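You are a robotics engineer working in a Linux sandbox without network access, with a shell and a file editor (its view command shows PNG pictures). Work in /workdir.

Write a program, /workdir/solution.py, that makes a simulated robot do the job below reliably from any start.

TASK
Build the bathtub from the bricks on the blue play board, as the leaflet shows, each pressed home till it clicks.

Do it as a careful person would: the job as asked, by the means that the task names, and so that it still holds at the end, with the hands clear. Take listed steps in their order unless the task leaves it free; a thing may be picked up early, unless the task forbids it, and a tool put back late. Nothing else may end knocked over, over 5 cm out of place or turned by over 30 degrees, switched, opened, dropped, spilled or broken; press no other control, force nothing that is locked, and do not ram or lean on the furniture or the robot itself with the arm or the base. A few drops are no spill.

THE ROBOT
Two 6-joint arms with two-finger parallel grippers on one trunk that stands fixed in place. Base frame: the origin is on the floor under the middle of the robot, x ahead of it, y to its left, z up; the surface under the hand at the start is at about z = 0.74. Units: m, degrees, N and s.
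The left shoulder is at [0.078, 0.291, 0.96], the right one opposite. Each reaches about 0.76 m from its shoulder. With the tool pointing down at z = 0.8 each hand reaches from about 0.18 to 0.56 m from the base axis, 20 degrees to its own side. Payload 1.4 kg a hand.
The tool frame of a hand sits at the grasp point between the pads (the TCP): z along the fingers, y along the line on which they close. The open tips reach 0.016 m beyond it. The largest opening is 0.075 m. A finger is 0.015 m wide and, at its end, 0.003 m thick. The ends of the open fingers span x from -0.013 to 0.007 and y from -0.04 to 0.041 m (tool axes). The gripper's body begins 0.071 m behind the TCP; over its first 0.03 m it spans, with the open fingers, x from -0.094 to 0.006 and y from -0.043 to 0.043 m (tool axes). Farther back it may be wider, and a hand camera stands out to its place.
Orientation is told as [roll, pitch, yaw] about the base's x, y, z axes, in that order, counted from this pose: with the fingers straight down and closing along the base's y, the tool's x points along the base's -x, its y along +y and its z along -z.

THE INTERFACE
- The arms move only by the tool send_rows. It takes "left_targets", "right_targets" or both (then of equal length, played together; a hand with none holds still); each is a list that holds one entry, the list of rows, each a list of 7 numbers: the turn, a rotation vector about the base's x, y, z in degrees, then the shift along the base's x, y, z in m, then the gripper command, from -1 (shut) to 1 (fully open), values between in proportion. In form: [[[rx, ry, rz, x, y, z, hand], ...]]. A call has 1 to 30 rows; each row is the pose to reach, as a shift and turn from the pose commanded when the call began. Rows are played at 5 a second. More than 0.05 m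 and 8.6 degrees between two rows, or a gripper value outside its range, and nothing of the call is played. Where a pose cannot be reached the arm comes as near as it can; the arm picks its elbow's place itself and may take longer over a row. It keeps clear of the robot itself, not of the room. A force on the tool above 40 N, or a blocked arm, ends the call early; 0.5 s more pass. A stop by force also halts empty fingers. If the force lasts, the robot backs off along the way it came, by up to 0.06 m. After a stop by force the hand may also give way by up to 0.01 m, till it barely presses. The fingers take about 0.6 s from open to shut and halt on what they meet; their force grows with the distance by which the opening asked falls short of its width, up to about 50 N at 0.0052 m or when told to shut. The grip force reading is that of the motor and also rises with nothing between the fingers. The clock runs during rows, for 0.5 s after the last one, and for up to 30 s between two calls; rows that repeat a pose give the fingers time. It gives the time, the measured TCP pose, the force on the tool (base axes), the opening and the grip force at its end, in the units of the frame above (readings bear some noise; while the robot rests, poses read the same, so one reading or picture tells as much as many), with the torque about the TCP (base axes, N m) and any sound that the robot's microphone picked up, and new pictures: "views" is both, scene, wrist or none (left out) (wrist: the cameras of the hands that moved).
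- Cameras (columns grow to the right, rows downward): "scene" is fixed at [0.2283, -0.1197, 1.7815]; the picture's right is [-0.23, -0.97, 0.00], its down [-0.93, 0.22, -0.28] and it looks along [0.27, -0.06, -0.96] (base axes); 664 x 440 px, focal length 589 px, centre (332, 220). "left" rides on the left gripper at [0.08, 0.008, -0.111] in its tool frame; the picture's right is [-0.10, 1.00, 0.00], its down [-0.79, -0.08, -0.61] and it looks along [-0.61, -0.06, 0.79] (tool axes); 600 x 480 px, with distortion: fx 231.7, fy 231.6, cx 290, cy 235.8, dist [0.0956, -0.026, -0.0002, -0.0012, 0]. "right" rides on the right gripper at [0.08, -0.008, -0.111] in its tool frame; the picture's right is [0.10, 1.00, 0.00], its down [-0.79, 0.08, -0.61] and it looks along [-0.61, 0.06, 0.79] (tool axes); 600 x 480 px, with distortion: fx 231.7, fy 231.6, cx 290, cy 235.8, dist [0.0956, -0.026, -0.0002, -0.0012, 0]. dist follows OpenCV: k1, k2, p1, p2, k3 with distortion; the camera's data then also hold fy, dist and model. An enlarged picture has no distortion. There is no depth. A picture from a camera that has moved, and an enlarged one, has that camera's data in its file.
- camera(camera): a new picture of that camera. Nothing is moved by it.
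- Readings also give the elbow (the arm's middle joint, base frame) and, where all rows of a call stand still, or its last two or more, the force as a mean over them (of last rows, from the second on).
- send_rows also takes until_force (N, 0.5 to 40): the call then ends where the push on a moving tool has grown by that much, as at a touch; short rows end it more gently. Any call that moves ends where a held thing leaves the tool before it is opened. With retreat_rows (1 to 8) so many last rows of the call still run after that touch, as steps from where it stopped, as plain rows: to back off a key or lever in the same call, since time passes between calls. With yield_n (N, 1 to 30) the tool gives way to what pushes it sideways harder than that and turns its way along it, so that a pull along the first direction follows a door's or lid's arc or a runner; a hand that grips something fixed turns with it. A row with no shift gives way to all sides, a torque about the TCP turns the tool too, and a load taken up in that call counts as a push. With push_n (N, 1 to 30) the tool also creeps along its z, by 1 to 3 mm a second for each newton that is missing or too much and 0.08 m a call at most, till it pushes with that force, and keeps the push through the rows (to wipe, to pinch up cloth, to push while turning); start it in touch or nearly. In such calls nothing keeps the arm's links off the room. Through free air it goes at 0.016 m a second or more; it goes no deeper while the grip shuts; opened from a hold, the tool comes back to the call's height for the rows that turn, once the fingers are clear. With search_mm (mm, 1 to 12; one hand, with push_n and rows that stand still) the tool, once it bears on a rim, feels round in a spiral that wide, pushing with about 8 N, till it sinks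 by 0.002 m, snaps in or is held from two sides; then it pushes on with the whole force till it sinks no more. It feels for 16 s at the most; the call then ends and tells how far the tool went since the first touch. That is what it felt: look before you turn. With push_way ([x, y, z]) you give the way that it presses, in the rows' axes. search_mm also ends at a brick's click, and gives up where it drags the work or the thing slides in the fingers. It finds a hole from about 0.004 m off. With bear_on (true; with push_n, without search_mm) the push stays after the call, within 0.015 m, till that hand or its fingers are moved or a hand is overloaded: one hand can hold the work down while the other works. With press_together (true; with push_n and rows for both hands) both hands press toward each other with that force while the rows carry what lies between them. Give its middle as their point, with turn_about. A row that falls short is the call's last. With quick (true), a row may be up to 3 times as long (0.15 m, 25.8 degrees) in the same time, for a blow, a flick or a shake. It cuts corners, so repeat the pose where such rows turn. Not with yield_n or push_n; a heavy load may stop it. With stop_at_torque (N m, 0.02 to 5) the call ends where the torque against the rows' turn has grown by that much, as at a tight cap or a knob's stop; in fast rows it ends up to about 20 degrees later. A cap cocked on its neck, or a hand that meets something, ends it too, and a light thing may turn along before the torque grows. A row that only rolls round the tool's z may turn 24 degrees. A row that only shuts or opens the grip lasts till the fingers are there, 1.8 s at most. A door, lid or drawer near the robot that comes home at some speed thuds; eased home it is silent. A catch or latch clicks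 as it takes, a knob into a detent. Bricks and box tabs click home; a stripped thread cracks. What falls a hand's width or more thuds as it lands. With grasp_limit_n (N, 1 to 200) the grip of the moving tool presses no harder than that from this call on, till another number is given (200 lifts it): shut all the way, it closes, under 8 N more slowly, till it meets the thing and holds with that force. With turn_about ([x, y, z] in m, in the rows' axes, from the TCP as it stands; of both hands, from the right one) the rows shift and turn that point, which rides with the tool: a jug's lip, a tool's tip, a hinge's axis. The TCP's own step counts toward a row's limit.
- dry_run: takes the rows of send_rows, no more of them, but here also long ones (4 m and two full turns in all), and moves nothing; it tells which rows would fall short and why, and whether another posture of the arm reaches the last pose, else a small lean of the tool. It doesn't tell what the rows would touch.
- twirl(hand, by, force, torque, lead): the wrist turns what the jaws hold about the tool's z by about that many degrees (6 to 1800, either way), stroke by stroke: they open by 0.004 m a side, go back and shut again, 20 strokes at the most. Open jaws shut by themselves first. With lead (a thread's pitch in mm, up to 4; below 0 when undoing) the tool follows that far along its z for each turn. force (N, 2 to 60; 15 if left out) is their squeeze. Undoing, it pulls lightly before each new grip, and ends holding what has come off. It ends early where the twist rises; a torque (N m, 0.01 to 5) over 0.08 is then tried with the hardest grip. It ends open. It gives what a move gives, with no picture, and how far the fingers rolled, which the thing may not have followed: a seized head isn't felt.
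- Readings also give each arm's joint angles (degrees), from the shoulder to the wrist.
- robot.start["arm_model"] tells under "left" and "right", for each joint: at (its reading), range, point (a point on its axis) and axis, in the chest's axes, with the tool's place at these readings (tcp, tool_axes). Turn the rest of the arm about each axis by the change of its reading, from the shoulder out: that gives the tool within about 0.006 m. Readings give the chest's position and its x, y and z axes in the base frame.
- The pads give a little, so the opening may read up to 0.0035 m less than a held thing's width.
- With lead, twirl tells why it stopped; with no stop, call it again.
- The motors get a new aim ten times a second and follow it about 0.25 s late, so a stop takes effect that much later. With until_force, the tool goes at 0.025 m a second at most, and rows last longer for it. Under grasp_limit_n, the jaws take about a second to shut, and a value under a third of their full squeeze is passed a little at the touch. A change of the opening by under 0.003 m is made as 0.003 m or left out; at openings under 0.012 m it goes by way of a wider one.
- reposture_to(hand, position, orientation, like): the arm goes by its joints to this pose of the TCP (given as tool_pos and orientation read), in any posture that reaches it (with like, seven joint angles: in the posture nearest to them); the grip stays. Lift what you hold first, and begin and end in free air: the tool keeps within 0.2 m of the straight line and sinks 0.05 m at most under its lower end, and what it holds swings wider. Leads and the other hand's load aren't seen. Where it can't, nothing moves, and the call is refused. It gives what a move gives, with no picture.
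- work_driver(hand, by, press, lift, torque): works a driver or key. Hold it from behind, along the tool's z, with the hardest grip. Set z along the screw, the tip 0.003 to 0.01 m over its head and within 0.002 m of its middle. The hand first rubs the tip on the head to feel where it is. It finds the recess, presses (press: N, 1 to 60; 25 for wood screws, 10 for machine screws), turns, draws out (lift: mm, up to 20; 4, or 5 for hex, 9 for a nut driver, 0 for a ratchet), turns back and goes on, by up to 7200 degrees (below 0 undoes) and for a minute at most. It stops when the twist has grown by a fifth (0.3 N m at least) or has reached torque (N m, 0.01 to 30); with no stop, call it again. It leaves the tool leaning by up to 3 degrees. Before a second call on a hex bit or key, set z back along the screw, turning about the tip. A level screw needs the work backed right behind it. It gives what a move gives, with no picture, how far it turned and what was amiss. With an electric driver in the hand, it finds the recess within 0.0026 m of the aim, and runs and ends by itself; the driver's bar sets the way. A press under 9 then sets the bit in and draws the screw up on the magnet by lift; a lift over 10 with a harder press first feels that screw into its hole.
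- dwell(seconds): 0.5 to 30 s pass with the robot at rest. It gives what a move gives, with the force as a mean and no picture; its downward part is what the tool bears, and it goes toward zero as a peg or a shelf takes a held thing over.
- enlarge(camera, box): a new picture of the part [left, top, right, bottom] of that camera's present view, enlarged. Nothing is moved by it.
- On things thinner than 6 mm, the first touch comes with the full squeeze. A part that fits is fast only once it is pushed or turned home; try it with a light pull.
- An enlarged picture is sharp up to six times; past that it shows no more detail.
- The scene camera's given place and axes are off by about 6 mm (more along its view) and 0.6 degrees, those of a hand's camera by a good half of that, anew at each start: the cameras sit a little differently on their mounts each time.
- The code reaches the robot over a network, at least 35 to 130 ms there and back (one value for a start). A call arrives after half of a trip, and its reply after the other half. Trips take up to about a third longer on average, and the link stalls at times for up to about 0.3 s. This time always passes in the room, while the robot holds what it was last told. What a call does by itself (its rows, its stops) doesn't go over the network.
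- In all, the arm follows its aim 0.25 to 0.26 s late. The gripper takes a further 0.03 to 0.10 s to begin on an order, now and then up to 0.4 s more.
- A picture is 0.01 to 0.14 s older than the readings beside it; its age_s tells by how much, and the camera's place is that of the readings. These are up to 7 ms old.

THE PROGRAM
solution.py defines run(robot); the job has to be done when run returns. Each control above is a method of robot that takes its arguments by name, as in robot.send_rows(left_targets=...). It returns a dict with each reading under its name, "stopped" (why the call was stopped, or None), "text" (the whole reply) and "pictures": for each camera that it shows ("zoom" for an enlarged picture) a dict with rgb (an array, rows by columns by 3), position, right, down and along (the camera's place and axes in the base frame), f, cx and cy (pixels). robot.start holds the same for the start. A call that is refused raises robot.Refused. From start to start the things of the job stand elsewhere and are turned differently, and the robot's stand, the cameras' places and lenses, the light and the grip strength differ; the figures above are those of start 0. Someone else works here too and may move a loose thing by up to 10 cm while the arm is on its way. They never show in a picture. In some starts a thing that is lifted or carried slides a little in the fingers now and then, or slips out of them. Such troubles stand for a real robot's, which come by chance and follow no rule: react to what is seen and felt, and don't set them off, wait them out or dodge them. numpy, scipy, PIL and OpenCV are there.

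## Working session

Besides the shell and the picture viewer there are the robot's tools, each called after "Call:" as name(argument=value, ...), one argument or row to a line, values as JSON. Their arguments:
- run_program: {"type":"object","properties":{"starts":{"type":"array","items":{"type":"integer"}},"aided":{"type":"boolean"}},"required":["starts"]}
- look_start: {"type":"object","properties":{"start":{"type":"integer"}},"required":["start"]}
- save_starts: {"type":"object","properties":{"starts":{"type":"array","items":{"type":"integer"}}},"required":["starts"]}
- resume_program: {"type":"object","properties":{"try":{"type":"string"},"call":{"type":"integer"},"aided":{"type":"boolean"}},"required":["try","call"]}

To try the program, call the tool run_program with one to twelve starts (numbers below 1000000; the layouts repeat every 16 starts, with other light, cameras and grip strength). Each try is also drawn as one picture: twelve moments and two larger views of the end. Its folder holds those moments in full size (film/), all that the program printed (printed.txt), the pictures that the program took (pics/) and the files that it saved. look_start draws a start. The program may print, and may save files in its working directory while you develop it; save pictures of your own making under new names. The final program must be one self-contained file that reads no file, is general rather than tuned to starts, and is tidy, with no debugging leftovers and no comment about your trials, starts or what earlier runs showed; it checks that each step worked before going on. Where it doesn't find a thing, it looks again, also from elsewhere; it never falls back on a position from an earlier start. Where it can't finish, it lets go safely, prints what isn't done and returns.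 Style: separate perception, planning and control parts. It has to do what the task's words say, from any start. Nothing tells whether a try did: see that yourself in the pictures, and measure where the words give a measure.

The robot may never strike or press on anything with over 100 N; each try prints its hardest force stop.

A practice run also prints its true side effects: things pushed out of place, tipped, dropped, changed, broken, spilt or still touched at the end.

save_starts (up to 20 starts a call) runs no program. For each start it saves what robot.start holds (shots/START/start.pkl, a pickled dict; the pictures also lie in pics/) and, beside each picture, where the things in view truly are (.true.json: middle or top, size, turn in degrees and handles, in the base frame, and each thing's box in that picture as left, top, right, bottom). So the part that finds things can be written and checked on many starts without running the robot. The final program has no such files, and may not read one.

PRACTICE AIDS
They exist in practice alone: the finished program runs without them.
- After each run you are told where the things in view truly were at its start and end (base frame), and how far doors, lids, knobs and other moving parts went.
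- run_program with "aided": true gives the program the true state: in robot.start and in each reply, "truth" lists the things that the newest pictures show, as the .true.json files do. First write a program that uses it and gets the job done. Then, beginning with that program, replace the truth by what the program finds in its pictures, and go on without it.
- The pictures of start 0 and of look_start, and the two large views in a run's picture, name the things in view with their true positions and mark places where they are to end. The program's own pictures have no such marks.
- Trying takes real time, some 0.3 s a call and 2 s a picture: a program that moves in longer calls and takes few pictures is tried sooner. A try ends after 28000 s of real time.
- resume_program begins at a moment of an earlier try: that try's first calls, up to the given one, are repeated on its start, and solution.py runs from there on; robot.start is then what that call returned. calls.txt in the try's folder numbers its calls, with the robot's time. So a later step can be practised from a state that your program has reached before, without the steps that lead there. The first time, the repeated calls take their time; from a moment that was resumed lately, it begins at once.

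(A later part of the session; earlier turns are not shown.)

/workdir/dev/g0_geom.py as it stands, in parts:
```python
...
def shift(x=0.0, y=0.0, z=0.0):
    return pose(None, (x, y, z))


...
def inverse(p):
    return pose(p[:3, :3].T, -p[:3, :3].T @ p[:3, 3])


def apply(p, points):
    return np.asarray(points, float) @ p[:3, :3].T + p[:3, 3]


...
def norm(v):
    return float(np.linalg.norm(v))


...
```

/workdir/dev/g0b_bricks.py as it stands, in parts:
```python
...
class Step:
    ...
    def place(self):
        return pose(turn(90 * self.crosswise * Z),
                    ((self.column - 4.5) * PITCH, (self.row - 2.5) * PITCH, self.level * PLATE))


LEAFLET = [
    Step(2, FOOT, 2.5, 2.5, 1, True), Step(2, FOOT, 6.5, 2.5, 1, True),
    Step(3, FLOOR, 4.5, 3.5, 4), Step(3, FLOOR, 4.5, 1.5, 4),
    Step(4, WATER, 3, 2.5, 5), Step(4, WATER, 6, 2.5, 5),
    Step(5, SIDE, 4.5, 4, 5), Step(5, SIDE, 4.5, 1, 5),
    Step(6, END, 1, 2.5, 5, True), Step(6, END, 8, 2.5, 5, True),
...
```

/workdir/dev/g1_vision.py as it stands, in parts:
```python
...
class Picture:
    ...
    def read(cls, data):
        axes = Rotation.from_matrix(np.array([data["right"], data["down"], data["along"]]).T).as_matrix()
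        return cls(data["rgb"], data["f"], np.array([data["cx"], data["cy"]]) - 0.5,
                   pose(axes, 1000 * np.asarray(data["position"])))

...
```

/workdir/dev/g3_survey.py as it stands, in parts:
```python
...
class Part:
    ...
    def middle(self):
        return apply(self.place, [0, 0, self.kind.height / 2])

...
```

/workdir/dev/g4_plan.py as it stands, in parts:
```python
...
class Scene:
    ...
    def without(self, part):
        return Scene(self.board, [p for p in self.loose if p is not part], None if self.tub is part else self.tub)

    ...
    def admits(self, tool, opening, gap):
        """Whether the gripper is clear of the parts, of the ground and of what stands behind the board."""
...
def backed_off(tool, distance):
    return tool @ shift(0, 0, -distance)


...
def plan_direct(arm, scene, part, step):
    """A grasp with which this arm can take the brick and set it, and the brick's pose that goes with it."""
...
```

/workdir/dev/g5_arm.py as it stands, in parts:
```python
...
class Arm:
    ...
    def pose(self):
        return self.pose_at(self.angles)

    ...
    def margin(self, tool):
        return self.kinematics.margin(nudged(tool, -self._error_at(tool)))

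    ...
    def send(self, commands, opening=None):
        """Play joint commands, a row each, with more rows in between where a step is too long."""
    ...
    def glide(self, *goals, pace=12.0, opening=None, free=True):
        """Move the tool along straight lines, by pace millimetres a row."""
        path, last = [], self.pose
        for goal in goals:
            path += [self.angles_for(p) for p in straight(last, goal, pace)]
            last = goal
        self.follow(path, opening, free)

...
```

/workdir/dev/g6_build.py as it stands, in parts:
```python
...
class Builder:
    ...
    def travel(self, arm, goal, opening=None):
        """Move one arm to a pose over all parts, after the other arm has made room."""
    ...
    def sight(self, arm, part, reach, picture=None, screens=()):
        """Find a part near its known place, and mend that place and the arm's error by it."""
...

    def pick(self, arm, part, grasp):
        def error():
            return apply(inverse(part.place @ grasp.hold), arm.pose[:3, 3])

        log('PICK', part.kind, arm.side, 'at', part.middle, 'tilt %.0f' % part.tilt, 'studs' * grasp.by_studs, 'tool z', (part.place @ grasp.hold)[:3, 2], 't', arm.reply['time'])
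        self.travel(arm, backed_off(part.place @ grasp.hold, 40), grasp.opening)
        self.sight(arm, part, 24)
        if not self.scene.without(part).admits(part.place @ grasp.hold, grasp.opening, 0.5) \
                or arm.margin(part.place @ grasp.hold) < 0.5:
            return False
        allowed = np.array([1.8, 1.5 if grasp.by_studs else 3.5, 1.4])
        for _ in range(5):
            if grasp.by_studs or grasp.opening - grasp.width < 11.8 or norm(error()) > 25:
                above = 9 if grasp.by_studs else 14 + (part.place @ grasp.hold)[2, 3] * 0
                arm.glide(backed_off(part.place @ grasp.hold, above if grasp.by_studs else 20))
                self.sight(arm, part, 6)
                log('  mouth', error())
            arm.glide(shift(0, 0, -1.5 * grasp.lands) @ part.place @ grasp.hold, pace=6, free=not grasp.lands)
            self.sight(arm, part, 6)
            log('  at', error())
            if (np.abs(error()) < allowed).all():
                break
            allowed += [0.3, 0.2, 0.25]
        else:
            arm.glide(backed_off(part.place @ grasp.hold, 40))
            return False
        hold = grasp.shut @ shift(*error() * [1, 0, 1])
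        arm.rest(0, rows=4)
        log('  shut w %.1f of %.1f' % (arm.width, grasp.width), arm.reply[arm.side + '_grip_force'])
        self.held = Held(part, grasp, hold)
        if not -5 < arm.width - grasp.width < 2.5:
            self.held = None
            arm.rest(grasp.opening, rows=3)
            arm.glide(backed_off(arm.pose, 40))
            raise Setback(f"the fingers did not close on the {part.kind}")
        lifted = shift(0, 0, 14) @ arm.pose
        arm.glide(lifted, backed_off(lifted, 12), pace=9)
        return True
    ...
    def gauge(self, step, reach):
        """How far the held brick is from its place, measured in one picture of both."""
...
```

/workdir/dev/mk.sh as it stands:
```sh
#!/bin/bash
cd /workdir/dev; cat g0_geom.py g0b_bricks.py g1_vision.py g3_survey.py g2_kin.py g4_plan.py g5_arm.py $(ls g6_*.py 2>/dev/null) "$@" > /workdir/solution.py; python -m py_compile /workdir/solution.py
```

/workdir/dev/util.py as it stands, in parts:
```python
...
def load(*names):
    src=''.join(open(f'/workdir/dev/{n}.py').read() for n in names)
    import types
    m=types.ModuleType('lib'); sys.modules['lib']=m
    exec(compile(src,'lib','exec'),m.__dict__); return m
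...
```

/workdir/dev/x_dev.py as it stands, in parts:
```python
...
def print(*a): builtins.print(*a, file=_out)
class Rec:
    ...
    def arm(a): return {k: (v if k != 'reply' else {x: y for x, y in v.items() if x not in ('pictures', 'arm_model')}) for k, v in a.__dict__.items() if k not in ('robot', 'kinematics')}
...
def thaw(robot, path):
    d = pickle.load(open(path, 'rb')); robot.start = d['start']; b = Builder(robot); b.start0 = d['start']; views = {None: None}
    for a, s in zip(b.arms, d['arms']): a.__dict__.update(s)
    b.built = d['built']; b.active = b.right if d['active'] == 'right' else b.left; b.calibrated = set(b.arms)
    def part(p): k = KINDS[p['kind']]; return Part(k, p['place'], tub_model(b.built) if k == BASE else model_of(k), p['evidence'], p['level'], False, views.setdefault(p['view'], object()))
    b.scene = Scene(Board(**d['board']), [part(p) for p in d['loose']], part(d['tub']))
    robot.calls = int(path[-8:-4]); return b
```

```bash
cd /workdir/runs/024_start7; python -c "
import pickle,numpy as np
L=pickle.load(open('log.pkl','rb'))
t=0
for i,(n,kw,r) in enumerate(L):
    if n=='send_rows':
        rows=list(kw.values())[0][0]
        d=r['time']-t
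        if d>0.2*len(rows)+1.3: print(i+1,len(rows),'%.1f'%d, r['text'][:100].replace('\n',' | '))
        t=r['time']
print(L[130][2]['text'])
print(np.round(L[144][1]['right_targets'][0],4))
"
```

```text
5 2 1.8 time: 10.1 | left_tool_pos: [0.4331, 0.2065, 0.9532] | left_orientation: [-0.4, 21.7, -103.9] | left_ft_fo
12 7 3.5 time: 14.8 | left_tool_pos: [0.3713, 0.0745, 0.953] | left_orientation: [1.7, 21.6, -125.6] | left_ft_forc
17 29 7.8 time: 22.6 | left_tool_pos: [0.314, 0.3931, 0.9296] | left_orientation: [-0.5, -1.3, 20.0] | left_ft_force
28 7 3.3 time: 35.4 | left_tool_pos: [0.3135, 0.3931, 0.9295] | left_orientation: [-0.5, -1.3, 20.1] | left_ft_forc
33 7 3.4 time: 38.8 | left_tool_pos: [0.3137, 0.3933, 0.9295] | left_orientation: [-0.5, -1.3, 20.1] | left_ft_forc
38 29 13.0 time: 51.8 | left_tool_pos: [0.3133, 0.3934, 0.9295] | left_orientation: [-0.5, -1.3, 20.1] | left_ft_forc
99 13 4.1 time: 115.6 | left_tool_pos: [0.3124, 0.3931, 0.9297] | left_orientation: [-0.6, -1.4, 20.3] | left_ft_for
time: 161.8
left_tool_pos: [0.3117, 0.393, 0.9339]
left_orientation: [-1.3, -0.3, 20.1]
left_ft_force: [-0.1, 0.4, 0.4]
left_torque: [0.03, -0.03, 0.03]
left_gripper_width: 0.0746
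left_grip_force: 0.1
left_joint angles: [-21.0, 9.4, 0.0, 104.8, 65.5, 88.7, -0.8]
left_elbow: [0.1191, 0.3231, 1.2198]
right_tool_pos: [0.4825, -0.2066, 0.7703]
right_orientation: [-0.1, -2.2, -0.4]
right_ft_force: [1.8, -0.9, 22.6]
right_torque: [0.09, 0.13, 0.06]
right_gripper_width: 0.0307
right_grip_force: 57.0
right_joint angles: [11.5, 54.6, 0.0, 72.7, 50.6, 90.5, 11.8]
right_elbow: [0.2899, -0.2531, 1.1131]
right joints allow a turn about the tool's z of: [110.0, -130.0]
chest position: [-0.0003, 0.0, 0.96]
chest axes: [[1.0, 0.0, 0.0003], [0.0, 1.0, -0.0002], [-0.0003, 0.0002, 1.0]]
heard: click
[[-1.383000e-01 -1.717000e-01 -7.700000e-03  6.000000e-04  4.000000e-04
   1.580000e-02 -1.000000e+00]
 [ 7.530000e-02  1.550000e+00  3.843600e+00 -4.000000e-03  7.000000e-03
   4.400000e-03 -1.000000e+00]
 [-1.187000e-01  1.643100e+00  7.447700e+00 -4.300000e-03  1.150000e-02
   4.300000e-03 -1.000000e+00]
 [-3.286000e-01  1.741100e+00  1.135130e+01 -4.600000e-03  1.610000e-02
   4.200000e-03 -1.000000e+00]
 [-5.542000e-01  1.843100e+00  1.554780e+01 -5.000000e-03  2.100000e-02
   4.200000e-03 -1.000000e+00]
 [-7.950000e-01  1.948300e+00  2.002830e+01 -5.500000e-03  2.600000e-02
   4.100000e-03 -1.000000e+00]
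 [-1.050400e+00  2.055500e+00  2.478160e+01 -6.000000e-03  3.110000e-02
   4.000000e-03 -1.000000e+00]
 [-1.319700e+00  2.163800e+00  2.979380e+01 -6.500000e-03  3.630000e-02
   3.900000e-03 -1.000000e+00]
 [-1.602300e+00  2.272100e+00  3.504920e+01 -7.000000e-03  4.150000e-02
   3.800000e-03 -1.000000e+00]
 [-1.897200e+00  2.379400e+00  4.052980e+01 -7.500000e-03  4.660000e-02
   3.800000e-03 -1.000000e+00]
 [-2.203400e+00  2.484400e+00  4.621580e+01 -7.800000e-03  5.180000e-02
   3.700000e-03 -1.000000e+00]
 [-2.520100e+00  2.586100e+00  5.208530e+01 -8.000000e-03  5.690000e-02
   3.700000e-03 -1.000000e+00]
 [-2.846100e+00  2.683400e+00  5.811540e+01 -8.000000e-03  6.200000e-02
   3.600000e-03 -1.000000e+00]
 [-3.180300e+00  2.775400e+00  6.428130e+01 -7.800000e-03  6.700000e-02
   3.600000e-03 -1.000000e+00]
 [-3.521400e+00  2.861100e+00  7.055740e+01 -7.300000e-03  7.190000e-02
   3.600000e-03 -1.000000e+00]
 [-3.868300e+00  2.939700e+00  7.691690e+01 -6.600000e-03  7.690000e-02
   3.500000e-03 -1.000000e+00]
 [-4.219600e+00  3.010300e+00  8.333250e+01 -5.500000e-03  8.190000e-02
   3.500000e-03 -1.000000e+00]
 [-4.573900e+00  3.072300e+00  8.977630e+01 -4.200000e-03  8.690000e-02
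   3.600000e-03 -1.000000e+00]
 [-4.930000e+00  3.125200e+00  9.622020e+01 -2.500000e-03  9.200000e-02
   3.600000e-03 -1.000000e+00]
 [-5.286500e+00  3.168600e+00  1.026360e+02 -5.000000e-04  9.720000e-02
   3.600000e-03 -1.000000e+00]
 [-5.641800e+00  3.202100e+00  1.089959e+02  1.700000e-03  1.026000e-01
   3.600000e-03 -1.000000e+00]
 [-5.994700e+00  3.225600e+00  1.152725e+02  4.200000e-03  1.081000e-01
   3.700000e-03 -1.000000e+00]
 [-6.343800e+00  3.239100e+00  1.214390e+02  6.800000e-03  1.139000e-01
   3.700000e-03 -1.000000e+00]
 [-6.687500e+00  3.242800e+00  1.274698e+02  9.600000e-03  1.198000e-01
   3.800000e-03 -1.000000e+00]
 [-7.024500e+00  3.237000e+00  1.333402e+02  1.250000e-02  1.258000e-01
   3.800000e-03 -1.000000e+00]
 [-7.353500e+00  3.222100e+00  1.390270e+02  1.530000e-02  1.320000e-01
   3.900000e-03 -1.000000e+00]
 [-7.673100e+00  3.198800e+00  1.445086e+02  1.820000e-02  1.383000e-01
   3.900000e-03 -1.000000e+00]
 [-7.982000e+00  3.167700e+00  1.497650e+02  2.090000e-02  1.447000e-01
   3.900000e-03 -1.000000e+00]
 [-8.279000e+00  3.129800e+00  1.547783e+02  2.360000e-02  1.511000e-01
   4.000000e-03 -1.000000e+00]
 [-8.563000e+00  3.086000e+00  1.595326e+02  2.600000e-02  1.574000e-01
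   4.000000e-03 -1.000000e+00]]
```

```bash
cd /workdir/dev; grep -n "def " x_base.py x_tail.py x_arm1.py | cut -c1-130 | tail -42; ls /workdir/runs; ls /tmp/*.py
```

```text
x_base.py:581:def print(*a): builtins.print(*a,file=_out)
x_base.py:583:    def __init__(s,robot,src,kind):
x_base.py:587:    def see(s):
x_tail.py:2:    def __init__(s,robot,side):
x_tail.py:7:    def T(s): return read_pose(s.r,s.side)
x_tail.py:9:    def q(s): return s.K.solve(s.T)[0]
x_tail.py:11:    def F(s): return np.array(s.r[s.side+'_ft_force'])
x_tail.py:12:    def play(s,poses,g=None,**kw):
x_tail.py:18:    def go(s,T,g=None,step=35,astep=7,hold=0,**kw):
x_tail.py:23:def dump(name,pic,fits=()):
x_tail.py:30:    def __init__(s,robot,side):
x_tail.py:35:    def save(s,name): pickle.dump({k:v for k,v in s.__dict__.items() if k!='robot' and k!='K'}|{'K':s.K.__dict__},ope
x_tail.py:36:    def load(s,name):
x_tail.py:39:    def w(s): return 1000*s.r[s.side+'_gripper_width']
x_tail.py:41:    def true(s): return nudged(s.T,s.E)
x_tail.py:43:    def cam(s): return s.true@inverse(s.tool)
x_tail.py:44:    def look(s,centre,half):
x_tail.py:48:    def calib(s):
x_tail.py:53:    def say(s,tag):
x_tail.py:55:def find(pic,M,P,reach,prior=None,screens=(),n=3):
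x_tail.py:59:def truth(robot,name,near=None):
x_tail.py:63:def near_yaw(P,yaw,period=180): return P@spin(Z,round((yaw-heading(P[:3,0]))/period)*period)
x_tail.py:67:    def __init__(s,robot): s.robot=robot; s.start=robot.start; s.log=[('start',{},robot.start)]; s.Refused=robot.Refu
x_tail.py:68:    def __getattr__(s,n):
x_tail.py:69:        def f(**kw):
x_tail.py:72:    def save(s): pickle.dump(s.log,open('log.pkl','wb'))
x_tail.py:75:def print(*a): builtins.print(*a,file=_out)
x_tail.py:77:    def __init__(s,robot,src,kind):
x_tail.py:81:    def see(s):
x_arm1.py:2:def dump(name,pic,fits=()):
x_arm1.py:9:    def __init__(s,robot,side):
x_arm1.py:14:    def save(s,name): pickle.dump({k:v for k,v in s.__dict__.items() if k!='robot' and k!='K'}|{'K':s.K.__dict__},ope
x_arm1.py:15:    def load(s,name):
x_arm1.py:18:    def w(s): return 1000*s.r[s.side+'_gripper_width']
x_arm1.py:20:    def true(s): return nudged(s.T,s.E)
x_arm1.py:22:    def cam(s): return s.true@inverse(s.tool)
x_arm1.py:23:    def look(s,centre,half):
x_arm1.py:27:    def calib(s):
x_arm1.py:32:    def say(s,tag):
x_arm1.py:34:def find(pic,M,P,reach,prior=None,screens=(),n=3):
x_arm1.py:38:def truth(robot,name,near=None):
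x_arm1.py:42:def near_yaw(P,yaw,period=180): return P@spin(Z,round((yaw-heading(P[:3,0]))/period)*period)
002_start1
003_start15
004_start10
005_start10
005_start12
005_start14
005_start4
006_start13
007_start15
007_start4
008_start15
008_start4
009_start4
010_start4
011_start4
012_start4
013_start4
014_start4
015_start4
016_start4
017_start4
018_start4
019_start4
020_start4
021_start4
022_start0
022_start1
022_start11
022_start13
022_start14
022_start2
022_start3
022_start5
022_start6
022_start7
022_start8
022_start9
023_start7
024_start7
/tmp/a.py
/tmp/b.py
/tmp/c.py
/tmp/d.py
/tmp/e.py
/tmp/f.py
/tmp/g.py
/tmp/k.py
/tmp/m.py
/tmp/p.py
/tmp/t.py
/tmp/v.py
```

```bash
cd /workdir/dev; cat x_tail.py | cut -c1-240 | sed -n 20,88p
```

```text
        return s.play([blend(s.cmd,T,k/n) for k in range(1,n+1)]+[T]*hold,g,**kw)
np.set_printoptions(suppress=True,linewidth=200,precision=2)
import pickle,os
def dump(name,pic,fits=()):
    img=pic.rgb.copy(); img[pic.blocked>0]//=2
    for f in fits:
        px=pic.project(apply(f.place,f.rows[:,:3]))
        for p,s in zip(px,f.support): cv2.circle(img,tuple((p*16).round().astype(int)),10,(255,255,0) if s>.4 else (255,0,0),-1,cv2.LINE_AA,4)
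    cv2.imwrite(name+'.jpg',img[...,::-1])
class A1(A0):
    def __init__(s,robot,side):
        s.robot,s.side,s.r=robot,side,robot.start; s.cmd=s.T if side+'_tool_pos' in s.r else None; s.g=1.; s.n=0
        if side in robot.start['pictures'] and robot.start.get('time')==0:
            s.K=Kinematics(robot.start['arm_model'][side],1000*np.array(robot.start['chest position']))
            s.raw=robot.start['pictures'][side]; s.tool=inverse(Picture(s.raw).camera)@s.T; s.E=np.zeros(6)
    def save(s,name): pickle.dump({k:v for k,v in s.__dict__.items() if k!='robot' and k!='K'}|{'K':s.K.__dict__},open(name,'wb'))
    def load(s,name):
        d=pickle.load(open(name,'rb')); s.K=Kinematics.__new__(Kinematics); s.K.__dict__=d.pop('K'); s.__dict__.update(d)
    @property
    def w(s): return 1000*s.r[s.side+'_gripper_width']
    @property
    def true(s): return nudged(s.T,s.E)
    @property
    def cam(s): return s.true@inverse(s.tool)
    def look(s,centre,half):
        c=np.array(centre,float); u=s.raw['f']*c[:2]/c[2]+[s.raw['cx'],s.raw['cy']]; h=max(50,half/c[2]*s.raw['f'])
        pic=Picture(s.robot.enlarge(camera=s.side,box=[int(u[0]-h),int(u[1]-h*.8),int(u[0]+h),int(u[1]+h*.8)])['pictures']['zoom'])
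        return pic
    def calib(s):
        shots=[]
        for g in (-.4,1):
            s.play([s.cmd]*2,g); shots.append((s.look(apply(s.tool,[0,0,-5]),65),s.w))
        sc,t=locate_fingers(shots,s.tool); print('fingers',round(sc,2),difference(t,s.tool)); s.tool=t
    def say(s,tag):
        print(tag,'t',s.r['time'],'T-cmd',difference(s.T,s.cmd),'p',s.T[:3,3],'F',s.F,'w',round(s.w,1),s.r[s.side+'_grip_force'],s.r['stopped'],{k:v for k,v in s.r.items() if not k.startswith(('left_','right_','chest','right j','left j')) a
def find(pic,M,P,reach,prior=None,screens=(),n=3):
    rows=visible_edges(pic,M,P,screens)
    tb=slide(pic,rows,P,reach,2,np.where(rows[:,6]==0,2.,1.))
    return max([refine(pic,M,moved_in_view(pic,M,P,sh),(8,6,4,4,3,3,2,2),screens,prior) for v,sh in peaks(tb,n,2)],key=lambda f:f.score)
def truth(robot,name,near=None):
    c=[x for x in robot.start['truth'] if x['name'].startswith(name)]
    g=min(c,key=lambda x:norm(np.array(x['centre'][:2])*1000-near)) if near is not None else c[0]
    return pose(turn(Z*g['yaw']),[g['centre'][0]*1000,g['centre'][1]*1000,747])
def near_yaw(P,yaw,period=180): return P@spin(Z,round((yaw-heading(P[:3,0]))/period)*period)
DOWN=pose(POINTING_DOWN)
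import pickle,time
class Rec:
    def __init__(s,robot): s.robot=robot; s.start=robot.start; s.log=[('start',{},robot.start)]; s.Refused=robot.Refused
    def __getattr__(s,n):
        def f(**kw):
            r=getattr(s.robot,n)(**kw); s.log.append((n,kw,r)); return r
        return f
    def save(s): pickle.dump(s.log,open('log.pkl','wb'))
import builtins
_out=open('out.txt','a',buffering=1)
def print(*a): builtins.print(*a,file=_out)
class Ex:
    def __init__(s,robot,src,kind):
        s.a=A1(robot,'right'); s.a.load(src+'/a.pkl'); s.B,s.H,s.goal=pickle.load(open(src+'/s.pkl','rb'))
        s.G=inverse(s.B)@s.goal
        s.MB=Model([(Kind('g',10,6,PLATE),pose())]); s.MY=Model([(kind,pose())],1.5,16); s.n=0; s.B0=s.B
    def see(s):
        a=s.a; pic=a.look(apply(a.tool,[0,0,20]),70); mask_gripper(pic,a.tool,a.w)
        f=find(pic,s.MB,inverse(a.cam)@s.B,20,screens=[(s.MY,a.tool@s.H)])
        mask_gripper(pic,a.tool,a.w,False); P=a.tool@s.H
        g=find(pic,s.MY,P,20,belief(P,a.tool[:3,:3],(5,2,5),(2,5,2))); s.H=inverse(a.tool)@g.place
        a.E=difference(s.B@inverse(f.place)@a.tool,a.T)
        s.err=difference(a.true@s.H,s.goal)
        print('   err',s.err,'held',difference(s.H,inverse(DOWN)),'E',a.E,'%.2f %.2f'%(f.score,g.score)); dump(f'q{s.n}',pic,[f,g]); s.n+=1
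```

```bash
cd /workdir/runs; for r in 014 015 016 017 018 019 020 021; do echo "== $r"; cat ${r}_start4/out.txt 2>/dev/null | cut -c1-95 | head -14; done
```

```text
== 014
r t 24.9 T-cmd [ 1.8   6.   12.6   0.57 -0.94 -0.9 ] p [ 381.8  -74.  1012.6] F [0.1 1.4 1.8] w
l t 28.1 T-cmd [-0.8   5.4  -2.7   0.35  0.28  1.09] p [399.2  85.4 947.3] F [ 0.7  0.2 -0.6] w
== 015
down t 29.8 T-cmd [ 2.44  1.33  8.95  0.13 -1.01  0.42] p [ 506.4 -254.9  785.7] F [-3.4  0.2  
   err [-0.92 -0.76  5.14  0.31 -0.2   0.16] held [-0.51  0.18 27.94 -0.91  0.19  0.16] E [-0.4
down t 32.5 T-cmd [ 2.64  1.73  8.95  0.13 -0.91  0.42] p [ 506.6 -254.5  785.7] F [1.6 0.1 2.7
   err [-1.05 -0.81  5.08  0.27 -0.04  0.12] held [-0.51  0.16 27.92 -0.89  0.2   0.16] E [-0.7
down t 35.1 T-cmd [ 3.41  1.09  8.75  0.35 -0.84  0.52] p [ 508.2 -254.5  785.5] F [-1.9  0.6  
   err [ 0.43 -0.71  5.23  0.18  0.13  0.07] held [-0.41  0.12 27.86 -0.78  0.37  0.16] E [-0.7
down t 37.8 T-cmd [ 3.45  0.82  8.75  0.39 -0.63  0.37] p [ 507.9 -254.2  785.5] F [-1.2 -1.3  
   err [-0.13 -0.85  5.08  0.09  0.26 -0.15] held [-0.41  0.12 27.87 -0.79  0.35  0.15] E [-0.9
down t 40.6 T-cmd [ 1.24  0.84  8.75  0.36 -0.32  0.15] p [ 505.8 -253.5  785.5] F [0.5 0.2 4.1
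   err [-1.89 -1.18  5.04  0.1   0.37 -0.26] held [-0.44  0.22 27.86 -0.97  0.29 -0.  ] E [-0.5
down t 43.2 T-cmd [ 3.43  0.49  9.15  0.33 -0.83 -0.05] p [ 509.5 -252.9  785.9] F [ 0.9 -0.5  
   err [ 2.1  -1.35  5.55 -0.31 -0.42 -0.62] held [-0.39 -0.07 27.83 -0.54  0.35  0.38] E [-0.6
down t 45.9 T-cmd [ 2.11 -0.39  8.95  0.09 -0.76 -0.35] p [ 506.5 -252.7  785.7] F [-0.4 -0.4  
   err [-0.93 -1.08  5.17 -0.02 -0.09 -0.21] held [-0.49  0.14 27.92 -0.89  0.25  0.11] E [-0.5
== 016
   err [-0.68  0.03  4.47 -0.06  0.03  0.11] held [-0.45  0.16 27.92 -0.88  0.38  0.05] E [-0.5
push t 57.6 T-cmd [ 0.5 -0.2 -0.6  0.   0.   0. ] p [ 507.3 -251.9  784.3] F [-0.7  0.7  4.2] w
   err [-0.73  0.04  4.27 -0.09  0.01  0.16] held [-0.4   0.17 27.87 -0.85  0.41  0.02] E [-1.0
['time: 57.6']
push t 60.0 T-cmd [ 0.2  0.1 -1.2  0.   0.   0. ] p [ 507.  -251.6  783.7] F [ 0.9 -0.2  8.7] w
   err [-0.78 -0.01  4.21 -0.17  0.07  0.15] held [-0.33  0.12 27.78 -0.77  0.46  0.04] E [-0.7
['time: 60.0']
push t 62.5 T-cmd [ 0.3  0.  -2.1  0.   0.   0. ] p [ 507.1 -251.7  782.8] F [ 1.2  0.  11.2] w
   err [-0.72 -0.01  4.01 -0.2   0.05  0.13] held [-0.4   0.12 27.87 -0.75  0.45  0.06] E [-0.8
['time: 62.5']
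push t 65.0 T-cmd [ 0.3  0.2 -2.9 -0.   0.   0.1] p [ 507.1 -251.5  782. ] F [-1.  -0.4 14.3] w
   err [-0.77  0.02  3.96 -0.15  0.07  0.2 ] held [-0.33  0.15 27.79 -0.82  0.5   0.  ] E [-0.8
['time: 65.0']
push t 67.5 T-cmd [ 0.2  0.1 -3.9 -0.   0.   0.1] p [ 507.  -251.6  781. ] F [-3.3 -0.3 18.6] w
== 017
   err [ 0.53  2.51 19.31 -0.15 -0.32 -0.57] held [-0.67  0.04 28.14 -0.66  0.21  0.35] E [-0.7
   err [ 1.03 -0.49 18.11 -0.7  -0.57 -0.54] held [-0.7  -0.02 28.19 -0.46  0.2   0.32] E [-0.7
   err [ 2.13 -0.16 20.04 -0.31 -0.54 -0.32] held [-0.68  0.02 28.18 -0.59  0.19  0.33] E [-1.1
   err [ 3.25  0.25 18.75 -0.47 -0.79 -0.39] held [-0.65 -0.05 28.11 -0.47  0.18  0.35] E [-0.8
one
[[ 1.71  3.44  7.23 -0.38 -1.29  0.06]
 [ 3.6   4.56 10.42 -0.14 -1.4   0.21]
 [ 5.55  3.25 12.26 -0.28 -1.62 -0.01]
 [ 4.92  2.48 10.46 -0.05 -1.51 -0.17]
 [ 5.48  3.4   9.06 -0.26 -1.62  0.12]
 [ 5.26  2.78 12.54 -0.11 -1.42  0.33]
 [ 4.37  2.98 11.55 -0.29 -1.24 -0.18]
 [ 6.24  3.43 10.17 -0.31 -1.44  0.04]]
q [ 0.46 -1.16 -0.47  0.21  0.36  0.4 ] [0.09 0.24 0.69 0.48 0.11 0.15]
== 018
down t 28.2 T-cmd [ 4.04  1.43  8.95  0.13 -0.91  0.42] p [ 508.  -254.8  785.7] F [2.7 0.3 4.3
   err [ 0.1  -0.59  5.25  0.31 -0.05  0.17] held [-0.49  0.18 27.9  -0.92  0.2   0.15] E [-0.9
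(0, 2) t 29.3 T-cmd [ 3.54  0.33  9.05  0.13 -0.81  0.42] p [ 507.5 -253.9  785.8] F [-0.9 -0.6
   err [ 0.11 -0.66  5.25  0.23 -0.03  0.06] held [-0.48  0.14 27.89 -0.87  0.22  0.2 ] E [-0.4
(0, 4) t 30.4 T-cmd [ 3.64 -0.67  8.95  0.13 -0.81  0.52] p [ 507.6 -252.9  785.7] F [-1.5  0.1
   err [ 0.16 -0.71  5.18  0.19 -0.03 -0.05] held [-0.5   0.13 27.93 -0.84  0.21  0.21] E [-0.5
(0, 6) t 31.5 T-cmd [ 3.44 -1.97  9.15  0.03 -0.91  0.42] p [ 507.4 -252.2  785.9] F [-1.6 -1.7
   err [ 0.05 -0.76  5.31  0.13  0.03 -0.14] held [-0.38  0.16 27.8  -0.88  0.32  0.11] E [-0.3
(0, 8) t 32.6 T-cmd [ 3.44 -3.67  9.15 -0.07 -0.91  0.22] p [ 507.4 -251.9  785.9] F [ 0.1 -1.3
   err [ 0.16 -0.88  5.19 -0.03 -0.01 -0.39] held [-0.47  0.11 27.92 -0.82  0.27  0.21] E [-0.3
(0, 4) t 33.8 T-cmd [ 3.64 -0.17  9.25 -0.07 -0.91  0.22] p [ 507.6 -252.4  786. ] F [2.9 0.8 3
   err [ 0.08 -0.9   5.24 -0.06  0.13 -0.39] held [-0.38  0.08 27.83 -0.78  0.38  0.21] E [-0.4
(0, 0) t 34.7 T-cmd [ 3.84  1.63  8.85 -0.07 -0.91  0.02] p [ 507.8 -254.6  785.6] F [-0.3 -0.3
   err [ 0.07 -0.95  5.28 -0.17  0.08 -0.47] held [-0.37  0.01 27.8  -0.67  0.35  0.31] E [-0.6
== 019
0 0.5 [-0.03  0.03  0.04  0.03] [0.14 0.1  0.04 0.1 ]
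0 0.65 [ 0.06  0.08 -0.01 -0.14] [0.15 0.08 0.11 0.08]
0 0.8 [ 0.06  0.14 -0.05 -0.01] [0.19 0.04 0.13 0.17]
0 0.95 [ 0.15  0.07  0.   -0.02] [0.18 0.03 0.14 0.62]
0 1.1 [-0.02  0.11 -0.13 -0.06] [0.25 0.14 0.1  0.1 ]
0 1.25 [ 0.28  0.25 -0.25 -0.13] [0.11 0.55 0.19 0.15]
0 1.4 [ 0.49  0.24 -0.41 -0.21] [0.07 0.12 0.12 0.24]
0 1.55 [ 0.32  0.18 -0.46 -0.29] [0.48 0.38 0.28 0.19]
2 1.4 [ 0.53  0.47 -0.08  0.27] [0.08 0.09 0.09 0.31]
2 1.7 [ 0.49  0.11 -0.32  0.23] [0.42 0.12 0.11 0.28]
2 2.0 [ 0.28  0.27 -0.51 -0.14] [0.1  0.33 0.12 0.25]
2 2.3 [ 0.57  0.62 -0.41 -0.75] [0.1  0.08 0.09 0.06]
2 2.6 [ 0.12  0.78 -0.48 -0.05] [0.02 0.09 0.19 0.13]
2 2.9 [ 0.44 -0.16 -0.8  -0.47] [0.14 0.22 0.17 0.17]
== 020
   err [ 0.07 -0.6   5.29  0.32 -0.02  0.18] held [-0.44  0.17 27.85 -0.94  0.22  0.15] E [-0.8
[[-0.81 -3.52 -5.89 -4.68  0.3   0.01]
 [ 7.84 -0.31 -0.52 -0.41 -3.37  0.76]
 [ 0.   -7.52 -3.58  0.65 -0.12  0.01]
 [-0.   -0.09 -0.09 -0.09 -1.    0.02]
 [ 0.    1.    1.    1.   -0.09  0.02]
 [ 1.    0.    0.   -0.   -0.02 -1.  ]]
up [ 0.02 -0.43  0.03  0.09 -0.07 -0.08] [ 0.68  0.41  3.2   0.1  -0.3   0.1 ]
dn [ 0.01 -0.23  0.48 -0.47 -0.18 -0.1 ] [-0.02  0.51 -0.3   0.2  -0.2   0.1 ] [-0.7 -0.4  2.6]
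   err [ 0.77 -0.59  5.43  0.24 -0.2   0.13] held [-0.39  0.12 27.84 -0.81  0.34  0.19] E [-0.2
up [ 0.   -0.43  0.29 -0.17 -0.07 -0.1 ] [ 0.38  0.21  2.1   0.1  -0.3   0.1 ]
dn [ 0.13  0.06 -0.04 -0.02 -0.   -0.07] [-0.02  1.01 -0.3   0.    0.    0.2 ] [ 0.6 -0.2  2.4]
   err [ 0.36 -0.62  5.28  0.25  0.1   0.21] held [-0.37  0.15 27.8  -0.84  0.39  0.12] E [-0.5
up [ 0.08 -0.17 -0.05  0.21 -0.1  -0.12] [-0.22  0.81  1.6   0.1  -0.    0.2 ]
== 021
   err [-0.96 -0.44  5.5   0.3  -0.05 -0.25] held [-0.53  0.18 27.94 -0.93  0.17  0.17] E [-0.6
   err [-0.77  0.01  4.1   0.55  0.17  0.17] held [-0.4   0.16 27.82 -0.88  0.29  0.14] E [-0.1
   want [0.16 0.44 0.35] got [0.18 0.45 0.42] d [-0.05 -0.2  -0.35] F [-0.4 -1.2  2.3]
ENGAGED 1
   err [-0.77 -0.01  4.09  0.46  0.2   0.17] held [-0.4   0.14 27.83 -0.82  0.32  0.14] E [-2.0
ENGAGED 0
   err [-0.74  0.01  4.07  0.35  0.21  0.18] held [-0.42  0.16 27.86 -0.85  0.31  0.11] E [-0.2
ENGAGED 0
   err [-0.75  0.04  4.11  0.37  0.3   0.24] held [-0.41  0.19 27.83 -0.9   0.27  0.05] E [ 0.9
ENGAGED 0
   err [-0.77  0.01  4.13  0.34  0.34  0.19] held [-0.4   0.15 27.82 -0.88  0.3   0.09] E [ 0.6
ENGAGED 0
   err [-0.78  0.02  4.16  0.36  0.3   0.22] held [-0.4   0.16 27.81 -0.92  0.26  0.05] E [ 1.7
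ENGAGED 0
```

```bash
cd /workdir/dev; cat > /tmp/e.py <<'EOF'
def run(robot):
    global log
    robot=Rec(robot); b=thaw(robot,'/workdir/runs/024_start7/s0052.pkl')
    try:
        step=LEAFLET[0]; arm=b.right
        part=min([p for p in b.scene.loose if p.kind==step.kind],key=lambda p:p.middle[0])
        grasp,part.place=plan_direct(arm,b.scene,part,step)
        log=lambda *a:None
        b.pick(arm,part,grasp); tub=b.scene.tub; held=b.held
        def tool(h): return shift(0,3,h)@tub.place@step.place@held.hold
        b.travel(arm,tool(16)); b.gauge(step,20); arm.glide(tool(10)); b.gauge(step,5)
        arm.glide(tool(1.6),pace=4,free=False); print('first',b.gauge(step,4),arm.angles,'sag',arm.sag,'fr',arm.friction)
        q0=arm.angles+arm.sag; r0=arm.angles
        def rows(t): return [q0+[0,a,c,d,e,0] for a,c,d,e in t]
        def say(tag):
            e=b.gauge(step,5); print(tag,e,'dq',arm.angles-r0,'F',arm.reply['right_ft_force'],'rt %.0f'%(time.time()-t0)); return e
        t0=time.time()
        V1=[(-1.6,0,.9,-.8),(-1.6,0,.9,-.8),(.5,0,-.05,.35),(.7,0,-.2,.35),(.9,0,-.35,.35),(1.1,0,-.4,.35),(1.5,0,-.4,.35)]
        arm.send(rows(V1[:2])); say('split up')
        for k in range(2,7): arm.send(rows(V1[k:k+1])); say('split %d'%k)
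        V2=[(-1.6,0,.9,-.8),(-1.6,0,.9,-.8),(.4,0,-.4,.35),(.4,0,-.4,.35),(1.0,0,-.4,.35),(1.5,0,-.4,.35)]
        V3=[(-2,0,1.2,-1),(-2,0,1.2,-1),(.2,0,.2,.1),(.5,0,0,.35),(.8,0,-.2,.35),(1.1,0,-.4,.35),(1.5,0,-.4,.35)]
        for name,V in (('V1',V1),('V2',V2),('V3',V3)):
            E=[]
            for k in range(7): arm.send(rows(V)); E.append(say(name))
            print('std',np.std(E[1:],axis=0))
    except Exception: print(traceback.format_exc()[-900:])
EOF
./mk.sh x_dev.py /tmp/e.py
```

```text
(no output)
```

Call:
resume_program(
  try="024_start7",
  call=52,
)

```text
start 7: the program ran to its end; ended at 82 s after 15 calls; force stops 0; side effects: none; picture: runs/025_start7/film.png
truly, at the start (base frame, m): green base plate middle [0.579, -0.161, 0.753], turned 7.0 degrees; yellow two-by-four brick middle [0.636, 0.199, 0.759], turned -90.0 degrees; yellow two-by-four brick middle [0.484, -0.056, 0.759], turned -178.0 degrees; white two-by-eight building plate middle [0.461, -0.358, 0.753], turned -88.0 degrees; white two-by-eight building plate middle [0.52, 0.074, 0.753], turned 91.0 degrees; blue two-by-three building plate middle [0.472, -0.53, 0.753], turned -111.0 degrees; blue two-by-three building plate middle [0.535, -0.316, 0.753], turned -80.0 degrees; white one-by-six brick middle [0.634, -0.333, 0.759], turned 68.0 degrees; white one-by-six brick middle [0.586, 0.085, 0.759], turned 101.0 degrees; white one-by-four brick middle [0.641, -0.428, 0.759], turned -128.0 degrees; white one-by-four brick middle [0.418, 0.03, 0.748], turned 80.0 degrees; pink round brick middle [0.618, -0.003, 0.759], turned -80.0 degrees; brown one-by-four building plate middle [0.513, 0.199, 0.753], turned 88.0 degrees; purple one-by-two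 brick middle [0.541, -0.395, 0.759], turned -147.0 degrees; grey one-by-two brick middle [0.62, -0.499, 0.759], turned 4.0 degrees; red round brick middle [0.558, 0.201, 0.759], turned -133.0 degrees
truly, at the end (base frame, m): green base plate middle [0.488, -0.177, 0.753], turned 91.0 degrees; yellow two-by-four brick middle [0.636, 0.199, 0.759], turned -90.0 degrees; yellow two-by-four brick middle [0.484, -0.056, 0.759], turned -178.0 degrees; white two-by-eight building plate middle [0.461, -0.358, 0.753], turned -88.0 degrees; white two-by-eight building plate middle [0.52, 0.074, 0.753], turned 91.0 degrees; blue two-by-three building plate middle [0.472, -0.53, 0.753], turned -111.0 degrees; blue two-by-three building plate middle [0.535, -0.316, 0.753], turned -80.0 degrees; white one-by-six brick middle [0.634, -0.333, 0.759], turned 68.0 degrees; white one-by-six brick middle [0.586, 0.085, 0.759], turned 101.0 degrees; white one-by-four brick middle [0.641, -0.428, 0.759], turned -128.0 degrees; white one-by-four brick middle [0.418, 0.03, 0.748], turned 80.0 degrees; pink round brick middle [0.618, -0.003, 0.759], turned -80.0 degrees; brown one-by-four building plate middle [0.513, 0.199, 0.753], turned 88.0 degrees; purple one-by-two brick middle [0.541, -0.395, 0.759], turned -147.0 degrees; grey one-by-two brick middle [0.62, -0.499, 0.759], turned 4.0 degrees; red round brick middle [0.558, 0.201, 0.759], turned -133.0 degrees
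```

```bash
cd /workdir/runs; sed 's/\[[0-9]*\]//g' 025_start7/out.txt
```

```text
Traceback (most recent call last):
  File "solution.py", line 1824, in run
    b.travel(arm,tool(16)); b.gauge(step,20); arm.glide(tool(10)); b.gauge(step,5)
                 ~~~~^^^^
  File "solution.py", line 1823, in tool
    def tool(h): return shift(0,3,h)@tub.place@step.place@held.hold
                                                          ^^^^^^^^^
AttributeError: 'NoneType' object has no attribute 'hold'
```

```bash
cd /workdir/dev; python - <<'EOF'
s=open('g6_build.py').read()
a=s.index("    def pick(self"); b=s.index("        hold = grasp.shut @ shift(*error()")
s=s[:a]+'''    def pick(self, arm, part, grasp):
        """Take a part; False if it turns out to lie so that another grasp has to be planned."""
        def error():
            return apply(inverse(part.place @ grasp.hold), arm.pose[:3, 3])

        log('PICK', part.kind, arm.side, 'at', part.middle, 'tilt %.0f' % part.tilt, 'studs' * grasp.by_studs, 'tool z', (part.place @ grasp.hold)[:3, 2], 't', arm.reply['time'])
        self.travel(arm, backed_off(part.place @ grasp.hold, 40), grasp.opening)
        self.sight(arm, part, 24)
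        if not self.scene.without(part).admits(part.place @ grasp.hold, grasp.opening, 0.5) \\
                or arm.margin(part.place @ grasp.hold) < 0.5:
            return False
        back = 9 if grasp.by_studs else 14
        if grasp.opening - grasp.width < 11.8 or norm(error()[:2]) > 7:
            arm.glide(backed_off(part.place @ grasp.hold, back if grasp.by_studs else 22))
            self.sight(arm, part, 6)
            log('  mouth', error())
        allowed = np.array([1.8, 1.5 if grasp.by_studs else 3.5, 1.4])
        aim = shift(0, 0, -1.5 * grasp.lands) @ part.place @ grasp.hold
        for attempt in range(6):
            arm.glide(*[backed_off(aim, back)] * (attempt > 0), aim, pace=6, free=False)
            self.sight(arm, part, 6)
            log('  at', error())
            if (np.abs(error()) < allowed).all():
                break
            aim = aim @ shift(*-0.75 * error() * [1, 1, not grasp.lands or error()[2] > -3])
            allowed += [0.3, 0.2, 0.25]
        else:
            arm.glide(backed_off(part.place @ grasp.hold, 40))
            return False
'''+s[b:]
open('g6_build.py','w').write(s)
s=open('/tmp/e.py').read()
s=s.replace("        log=lambda *a:None\n        b.pick(arm,part,grasp);","        b.pick(arm,part,grasp); log=lambda *a:None;")
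open('/tmp/e.py','w').write(s)
EOF
./mk.sh x_dev.py /tmp/e.py
```

```text
(no output)
```

Call:
resume_program(
  try="024_start7",
  call=52,
)

```text
start 7: the program ran to its end; ended at 144 s after 72 calls; force stops 0; side effects: tub model is still touched; picture: runs/026_start7/film.png
truly, at the start (base frame, m): green base plate middle [0.579, -0.161, 0.753], turned 7.0 degrees; yellow two-by-four brick middle [0.636, 0.199, 0.759], turned -90.0 degrees; yellow two-by-four brick middle [0.484, -0.056, 0.759], turned -178.0 degrees; white two-by-eight building plate middle [0.461, -0.358, 0.753], turned -88.0 degrees; white two-by-eight building plate middle [0.52, 0.074, 0.753], turned 91.0 degrees; blue two-by-three building plate middle [0.472, -0.53, 0.753], turned -111.0 degrees; blue two-by-three building plate middle [0.535, -0.316, 0.753], turned -80.0 degrees; white one-by-six brick middle [0.634, -0.333, 0.759], turned 68.0 degrees; white one-by-six brick middle [0.586, 0.085, 0.759], turned 101.0 degrees; white one-by-four brick middle [0.641, -0.428, 0.759], turned -128.0 degrees; white one-by-four brick middle [0.418, 0.03, 0.748], turned 80.0 degrees; pink round brick middle [0.618, -0.003, 0.759], turned -80.0 degrees; brown one-by-four building plate middle [0.513, 0.199, 0.753], turned 88.0 degrees; purple one-by-two brick middle [0.541, -0.395, 0.759], turned -147.0 degrees; grey one-by-two brick middle [0.62, -0.499, 0.759], turned 4.0 degrees; red round brick middle [0.558, 0.201, 0.759], turned -133.0 degrees
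truly, at the end (base frame, m): green base plate middle [0.488, -0.177, 0.753], turned 91.0 degrees; yellow two-by-four brick middle [0.636, 0.199, 0.759], turned -90.0 degrees; yellow two-by-four brick middle [0.49, -0.141, 0.77], turned -179.0 degrees; white two-by-eight building plate middle [0.461, -0.358, 0.753], turned -88.0 degrees; white two-by-eight building plate middle [0.52, 0.074, 0.753], turned 91.0 degrees; blue two-by-three building plate middle [0.472, -0.53, 0.753], turned -111.0 degrees; blue two-by-three building plate middle [0.535, -0.316, 0.753], turned -80.0 degrees; white one-by-six brick middle [0.634, -0.333, 0.759], turned 68.0 degrees; white one-by-six brick middle [0.586, 0.085, 0.759], turned 101.0 degrees; white one-by-four brick middle [0.641, -0.428, 0.759], turned -128.0 degrees; white one-by-four brick middle [0.418, 0.03, 0.748], turned 80.0 degrees; pink round brick middle [0.618, -0.003, 0.759], turned -80.0 degrees; brown one-by-four building plate middle [0.513, 0.199, 0.753], turned 88.0 degrees; purple one-by-two brick middle [0.541, -0.395, 0.759], turned -147.0 degrees; grey one-by-two brick middle [0.62, -0.499, 0.759], turned 4.0 degrees; red round brick middle [0.558, 0.201, 0.759], turned -133.0 degrees
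```

```bash
cd /workdir/runs; sed 's/\[[0-9]*\]//g' 026_start7/out.txt
```

```text
PICK yellow 2x4 brick right at [484.6  -51.89 756.6 ] tilt 0  tool z [-0. -0. -1.] t 69.3
  sight yellow 2x4 brick score 0.81 moved [-0.39  4.28  0.  ] yaw -3.1 E [ 0.    0.   -0.07 -1.05  3.54 -0.02]
  sight yellow 2x4 brick score 0.82 moved [0.98 0.07 0.  ] yaw -0.3 E [ 0.    0.   -0.46 -0.04  3.08  0.  ]
  at [ 2.74 -1.37  1.96]
  sight yellow 2x4 brick score 0.81 moved [-0.85  2.36  0.  ] yaw 0.3 E [ 0.    0.   -1.15  0.48  2.99  0.02]
  at [ 1.2  -2.78  4.49]
  sight yellow 2x4 brick score 0.83 moved [-0.08 -0.    0.  ] yaw -0.0 E [ 0.    0.   -0.03  0.02  3.03  0.  ]
  at [-0.91 -1.04 -2.86]
  sight yellow 2x4 brick score 0.83 moved [ 0.31 -0.71  0.  ] yaw -0.1 E [ 0.    0.   -0.15  0.02  3.07  0.  ]
  at [ 2.01 -0.37  0.6 ]
  shut w 30.7 of 31.4 57.0
first [ 0.07  2.39  4.43 -0.03 -0.07 -0.15] [19.3 58.7 62.3 57.1 90.2 19.8] sag [ 0.01  0.06 -0.23  0.12  0.01  0.07] fr [0.16 0.97 0.48 0.32 0.43 0.36]
split up [-1.92  3.1   4.95  0.32  0.39 -0.05] dq [ 0.  -0.2  0.   0.7 -0.5 -0.1] F [0.5, 0.6, -1.6] rt 13
split 2 [ 0.55  3.    4.57  0.27 -0.18 -0.02] dq [ 0.  -0.1  0.1  0.1 -0.1  0. ] F [-3.8, -1.5, 0.1] rt 20
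split 3 [ 0.62  2.98  4.47  0.14 -0.14 -0.09] dq [-0.1 -0.1  0.1  0.  -0.1 -0.1] F [-2.8, -0.1, 1.2] rt 34
split 4 [ 0.63  2.96  4.47  0.13 -0.14 -0.09] dq [-0.1  0.   0.   0.1 -0.1  0. ] F [-2.6, -0.7, 1.0] rt 48
split 5 [ 0.64  2.99  4.46  0.19 -0.13 -0.09] dq [-0.1  0.  -0.1  0.1 -0.1  0. ] F [-2.3, -0.5, 2.1] rt 61
split 6 [ 0.62  2.99  4.48  0.16  0.04 -0.06] dq [ 0.   0.3 -0.5  0.5 -0.1  0. ] F [-5.2, -1.0, 2.4] rt 75
V1 [-0.21  3.76  4.63  0.41  0.19 -0.1 ] dq [ 0.   0.3 -0.6  0.5 -0.3  0. ] F [0.7, 0.6, 2.6] rt 97
V1 [ 0.01  3.07  4.5   0.17  0.12 -0.07] dq [ 0.   0.3 -0.5  0.5 -0.1  0. ] F [-1.9, -0.2, 2.8] rt 116
V1 [-0.96  3.52  4.62  0.1   0.26 -0.04] dq [ 0.1  0.3 -0.5  0.6 -0.2  0. ] F [-1.4, -1.3, 3.0] rt 143
V1 [-1.76  3.09  4.69  0.1   0.35 -0.05] dq [ 0.   0.2 -0.2  0.6 -0.2  0. ] F [-3.9, -1.0, 2.7] rt 169
V1 [-0.97  3.14  4.58 -0.05  0.19 -0.09] dq [-0.1  0.2 -0.4  0.6 -0.2 -0.1] F [-2.8, -1.1, 2.2] rt 192
V1 [-1.39  3.85  4.67  0.25  0.33 -0.01] dq [ 0.   0.2 -0.3  0.6 -0.3  0. ] F [-3.8, -0.4, 1.7] rt 215
V1 [-0.15  3.45  4.4  -0.02 -0.06 -0.11] dq [ 0.   0.1 -0.1  0.1 -0.2  0. ] F [-1.4, -0.4, 4.1] rt 237
std [0.63 0.28 0.1  0.1  0.14 0.04]
V2 [-0.14  3.5   4.46  0.08 -0.06 -0.05] dq [ 0.   0.1 -0.1  0.1 -0.2  0. ] F [1.6, 0.2, 3.0] rt 258
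V2 [ 0.47  2.62  4.37 -0.22 -0.12  0.05] dq [-0.1  0.2 -0.4  0.3  0.1  0. ] F [-1.0, 0.1, 2.2] rt 275
V2 [ 1.44  3.2   4.57 -0.17 -0.31 -0.09] dq [ 0.   0.2 -0.4  0.1  0.   0. ] F [-0.4, -0.3, 2.3] rt 297
V2 [ 3.1   3.76  4.88  0.05 -0.53 -0.03] dq [ 0.   0.3 -0.7  0.1  0.1  0. ] F [-3.2, -0.5, 2.3] rt 317
V2 [ 0.41  3.8   4.47 -0.   -0.01 -0.13] dq [ 0.1  0.3 -0.5  0.3 -0.1  0.1] F [-2.0, 0.7, 4.0] rt 339
V2 [ 2.52  4.6   4.72  0.21 -0.48 -0.13] dq [ 0.   0.2 -0.5 -0.1 -0.2  0.1] F [0.3, 0.0, 3.2] rt 359
V2 [ 2.55  3.78  4.73  0.02 -0.55 -0.11] dq [-0.1  0.2 -0.5 -0.1  0.   0. ] F [0.2, 1.2, 3.5] rt 378
std [1.05 0.61 0.17 0.14 0.21 0.07]
V3 [ 2.55  4.33  4.72  0.15 -0.53 -0.15] dq [ 0.   0.1 -0.3 -0.3 -0.1  0.1] F [0.3, -0.8, 3.9] rt 396
V3 [-0.25  3.45  4.43 -0.03 -0.06 -0.11] dq [ 0.   0.1 -0.1  0.1 -0.1  0.1] F [-1.4, -0.7, 2.8] rt 414
V3 [ 1.04  3.81  4.51  0.04 -0.23 -0.19] dq [ 0.   0.2 -0.3  0.1 -0.1  0.1] F [-2.3, -0.1, 2.1] rt 431
V3 [ 0.07  3.11  4.38 -0.18 -0.01 -0.07] dq [ 0.   0.2 -0.3  0.2  0.   0.1] F [1.3, 1.1, 3.2] rt 451
V3 [ 1.15  3.72  4.51 -0.03 -0.17 -0.17] dq [ 0.   0.3 -0.5  0.2 -0.1  0.1] F [1.6, 0.2, 2.4] rt 477
V3 [-1.77  3.8   4.63  0.05  0.48 -0.15] dq [ 0.1  0.2 -0.4  0.6 -0.3  0.1] F [1.3, -0.1, 3.9] rt 509
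V3 [ 2.43  4.55  4.71  0.18 -0.52 -0.19] dq [ 0.   0.1 -0.3 -0.2 -0.2  0.1] F [0.0, 0.7, 2.5] rt 533
std [1.31 0.44 0.11 0.11 0.3  0.04]
```

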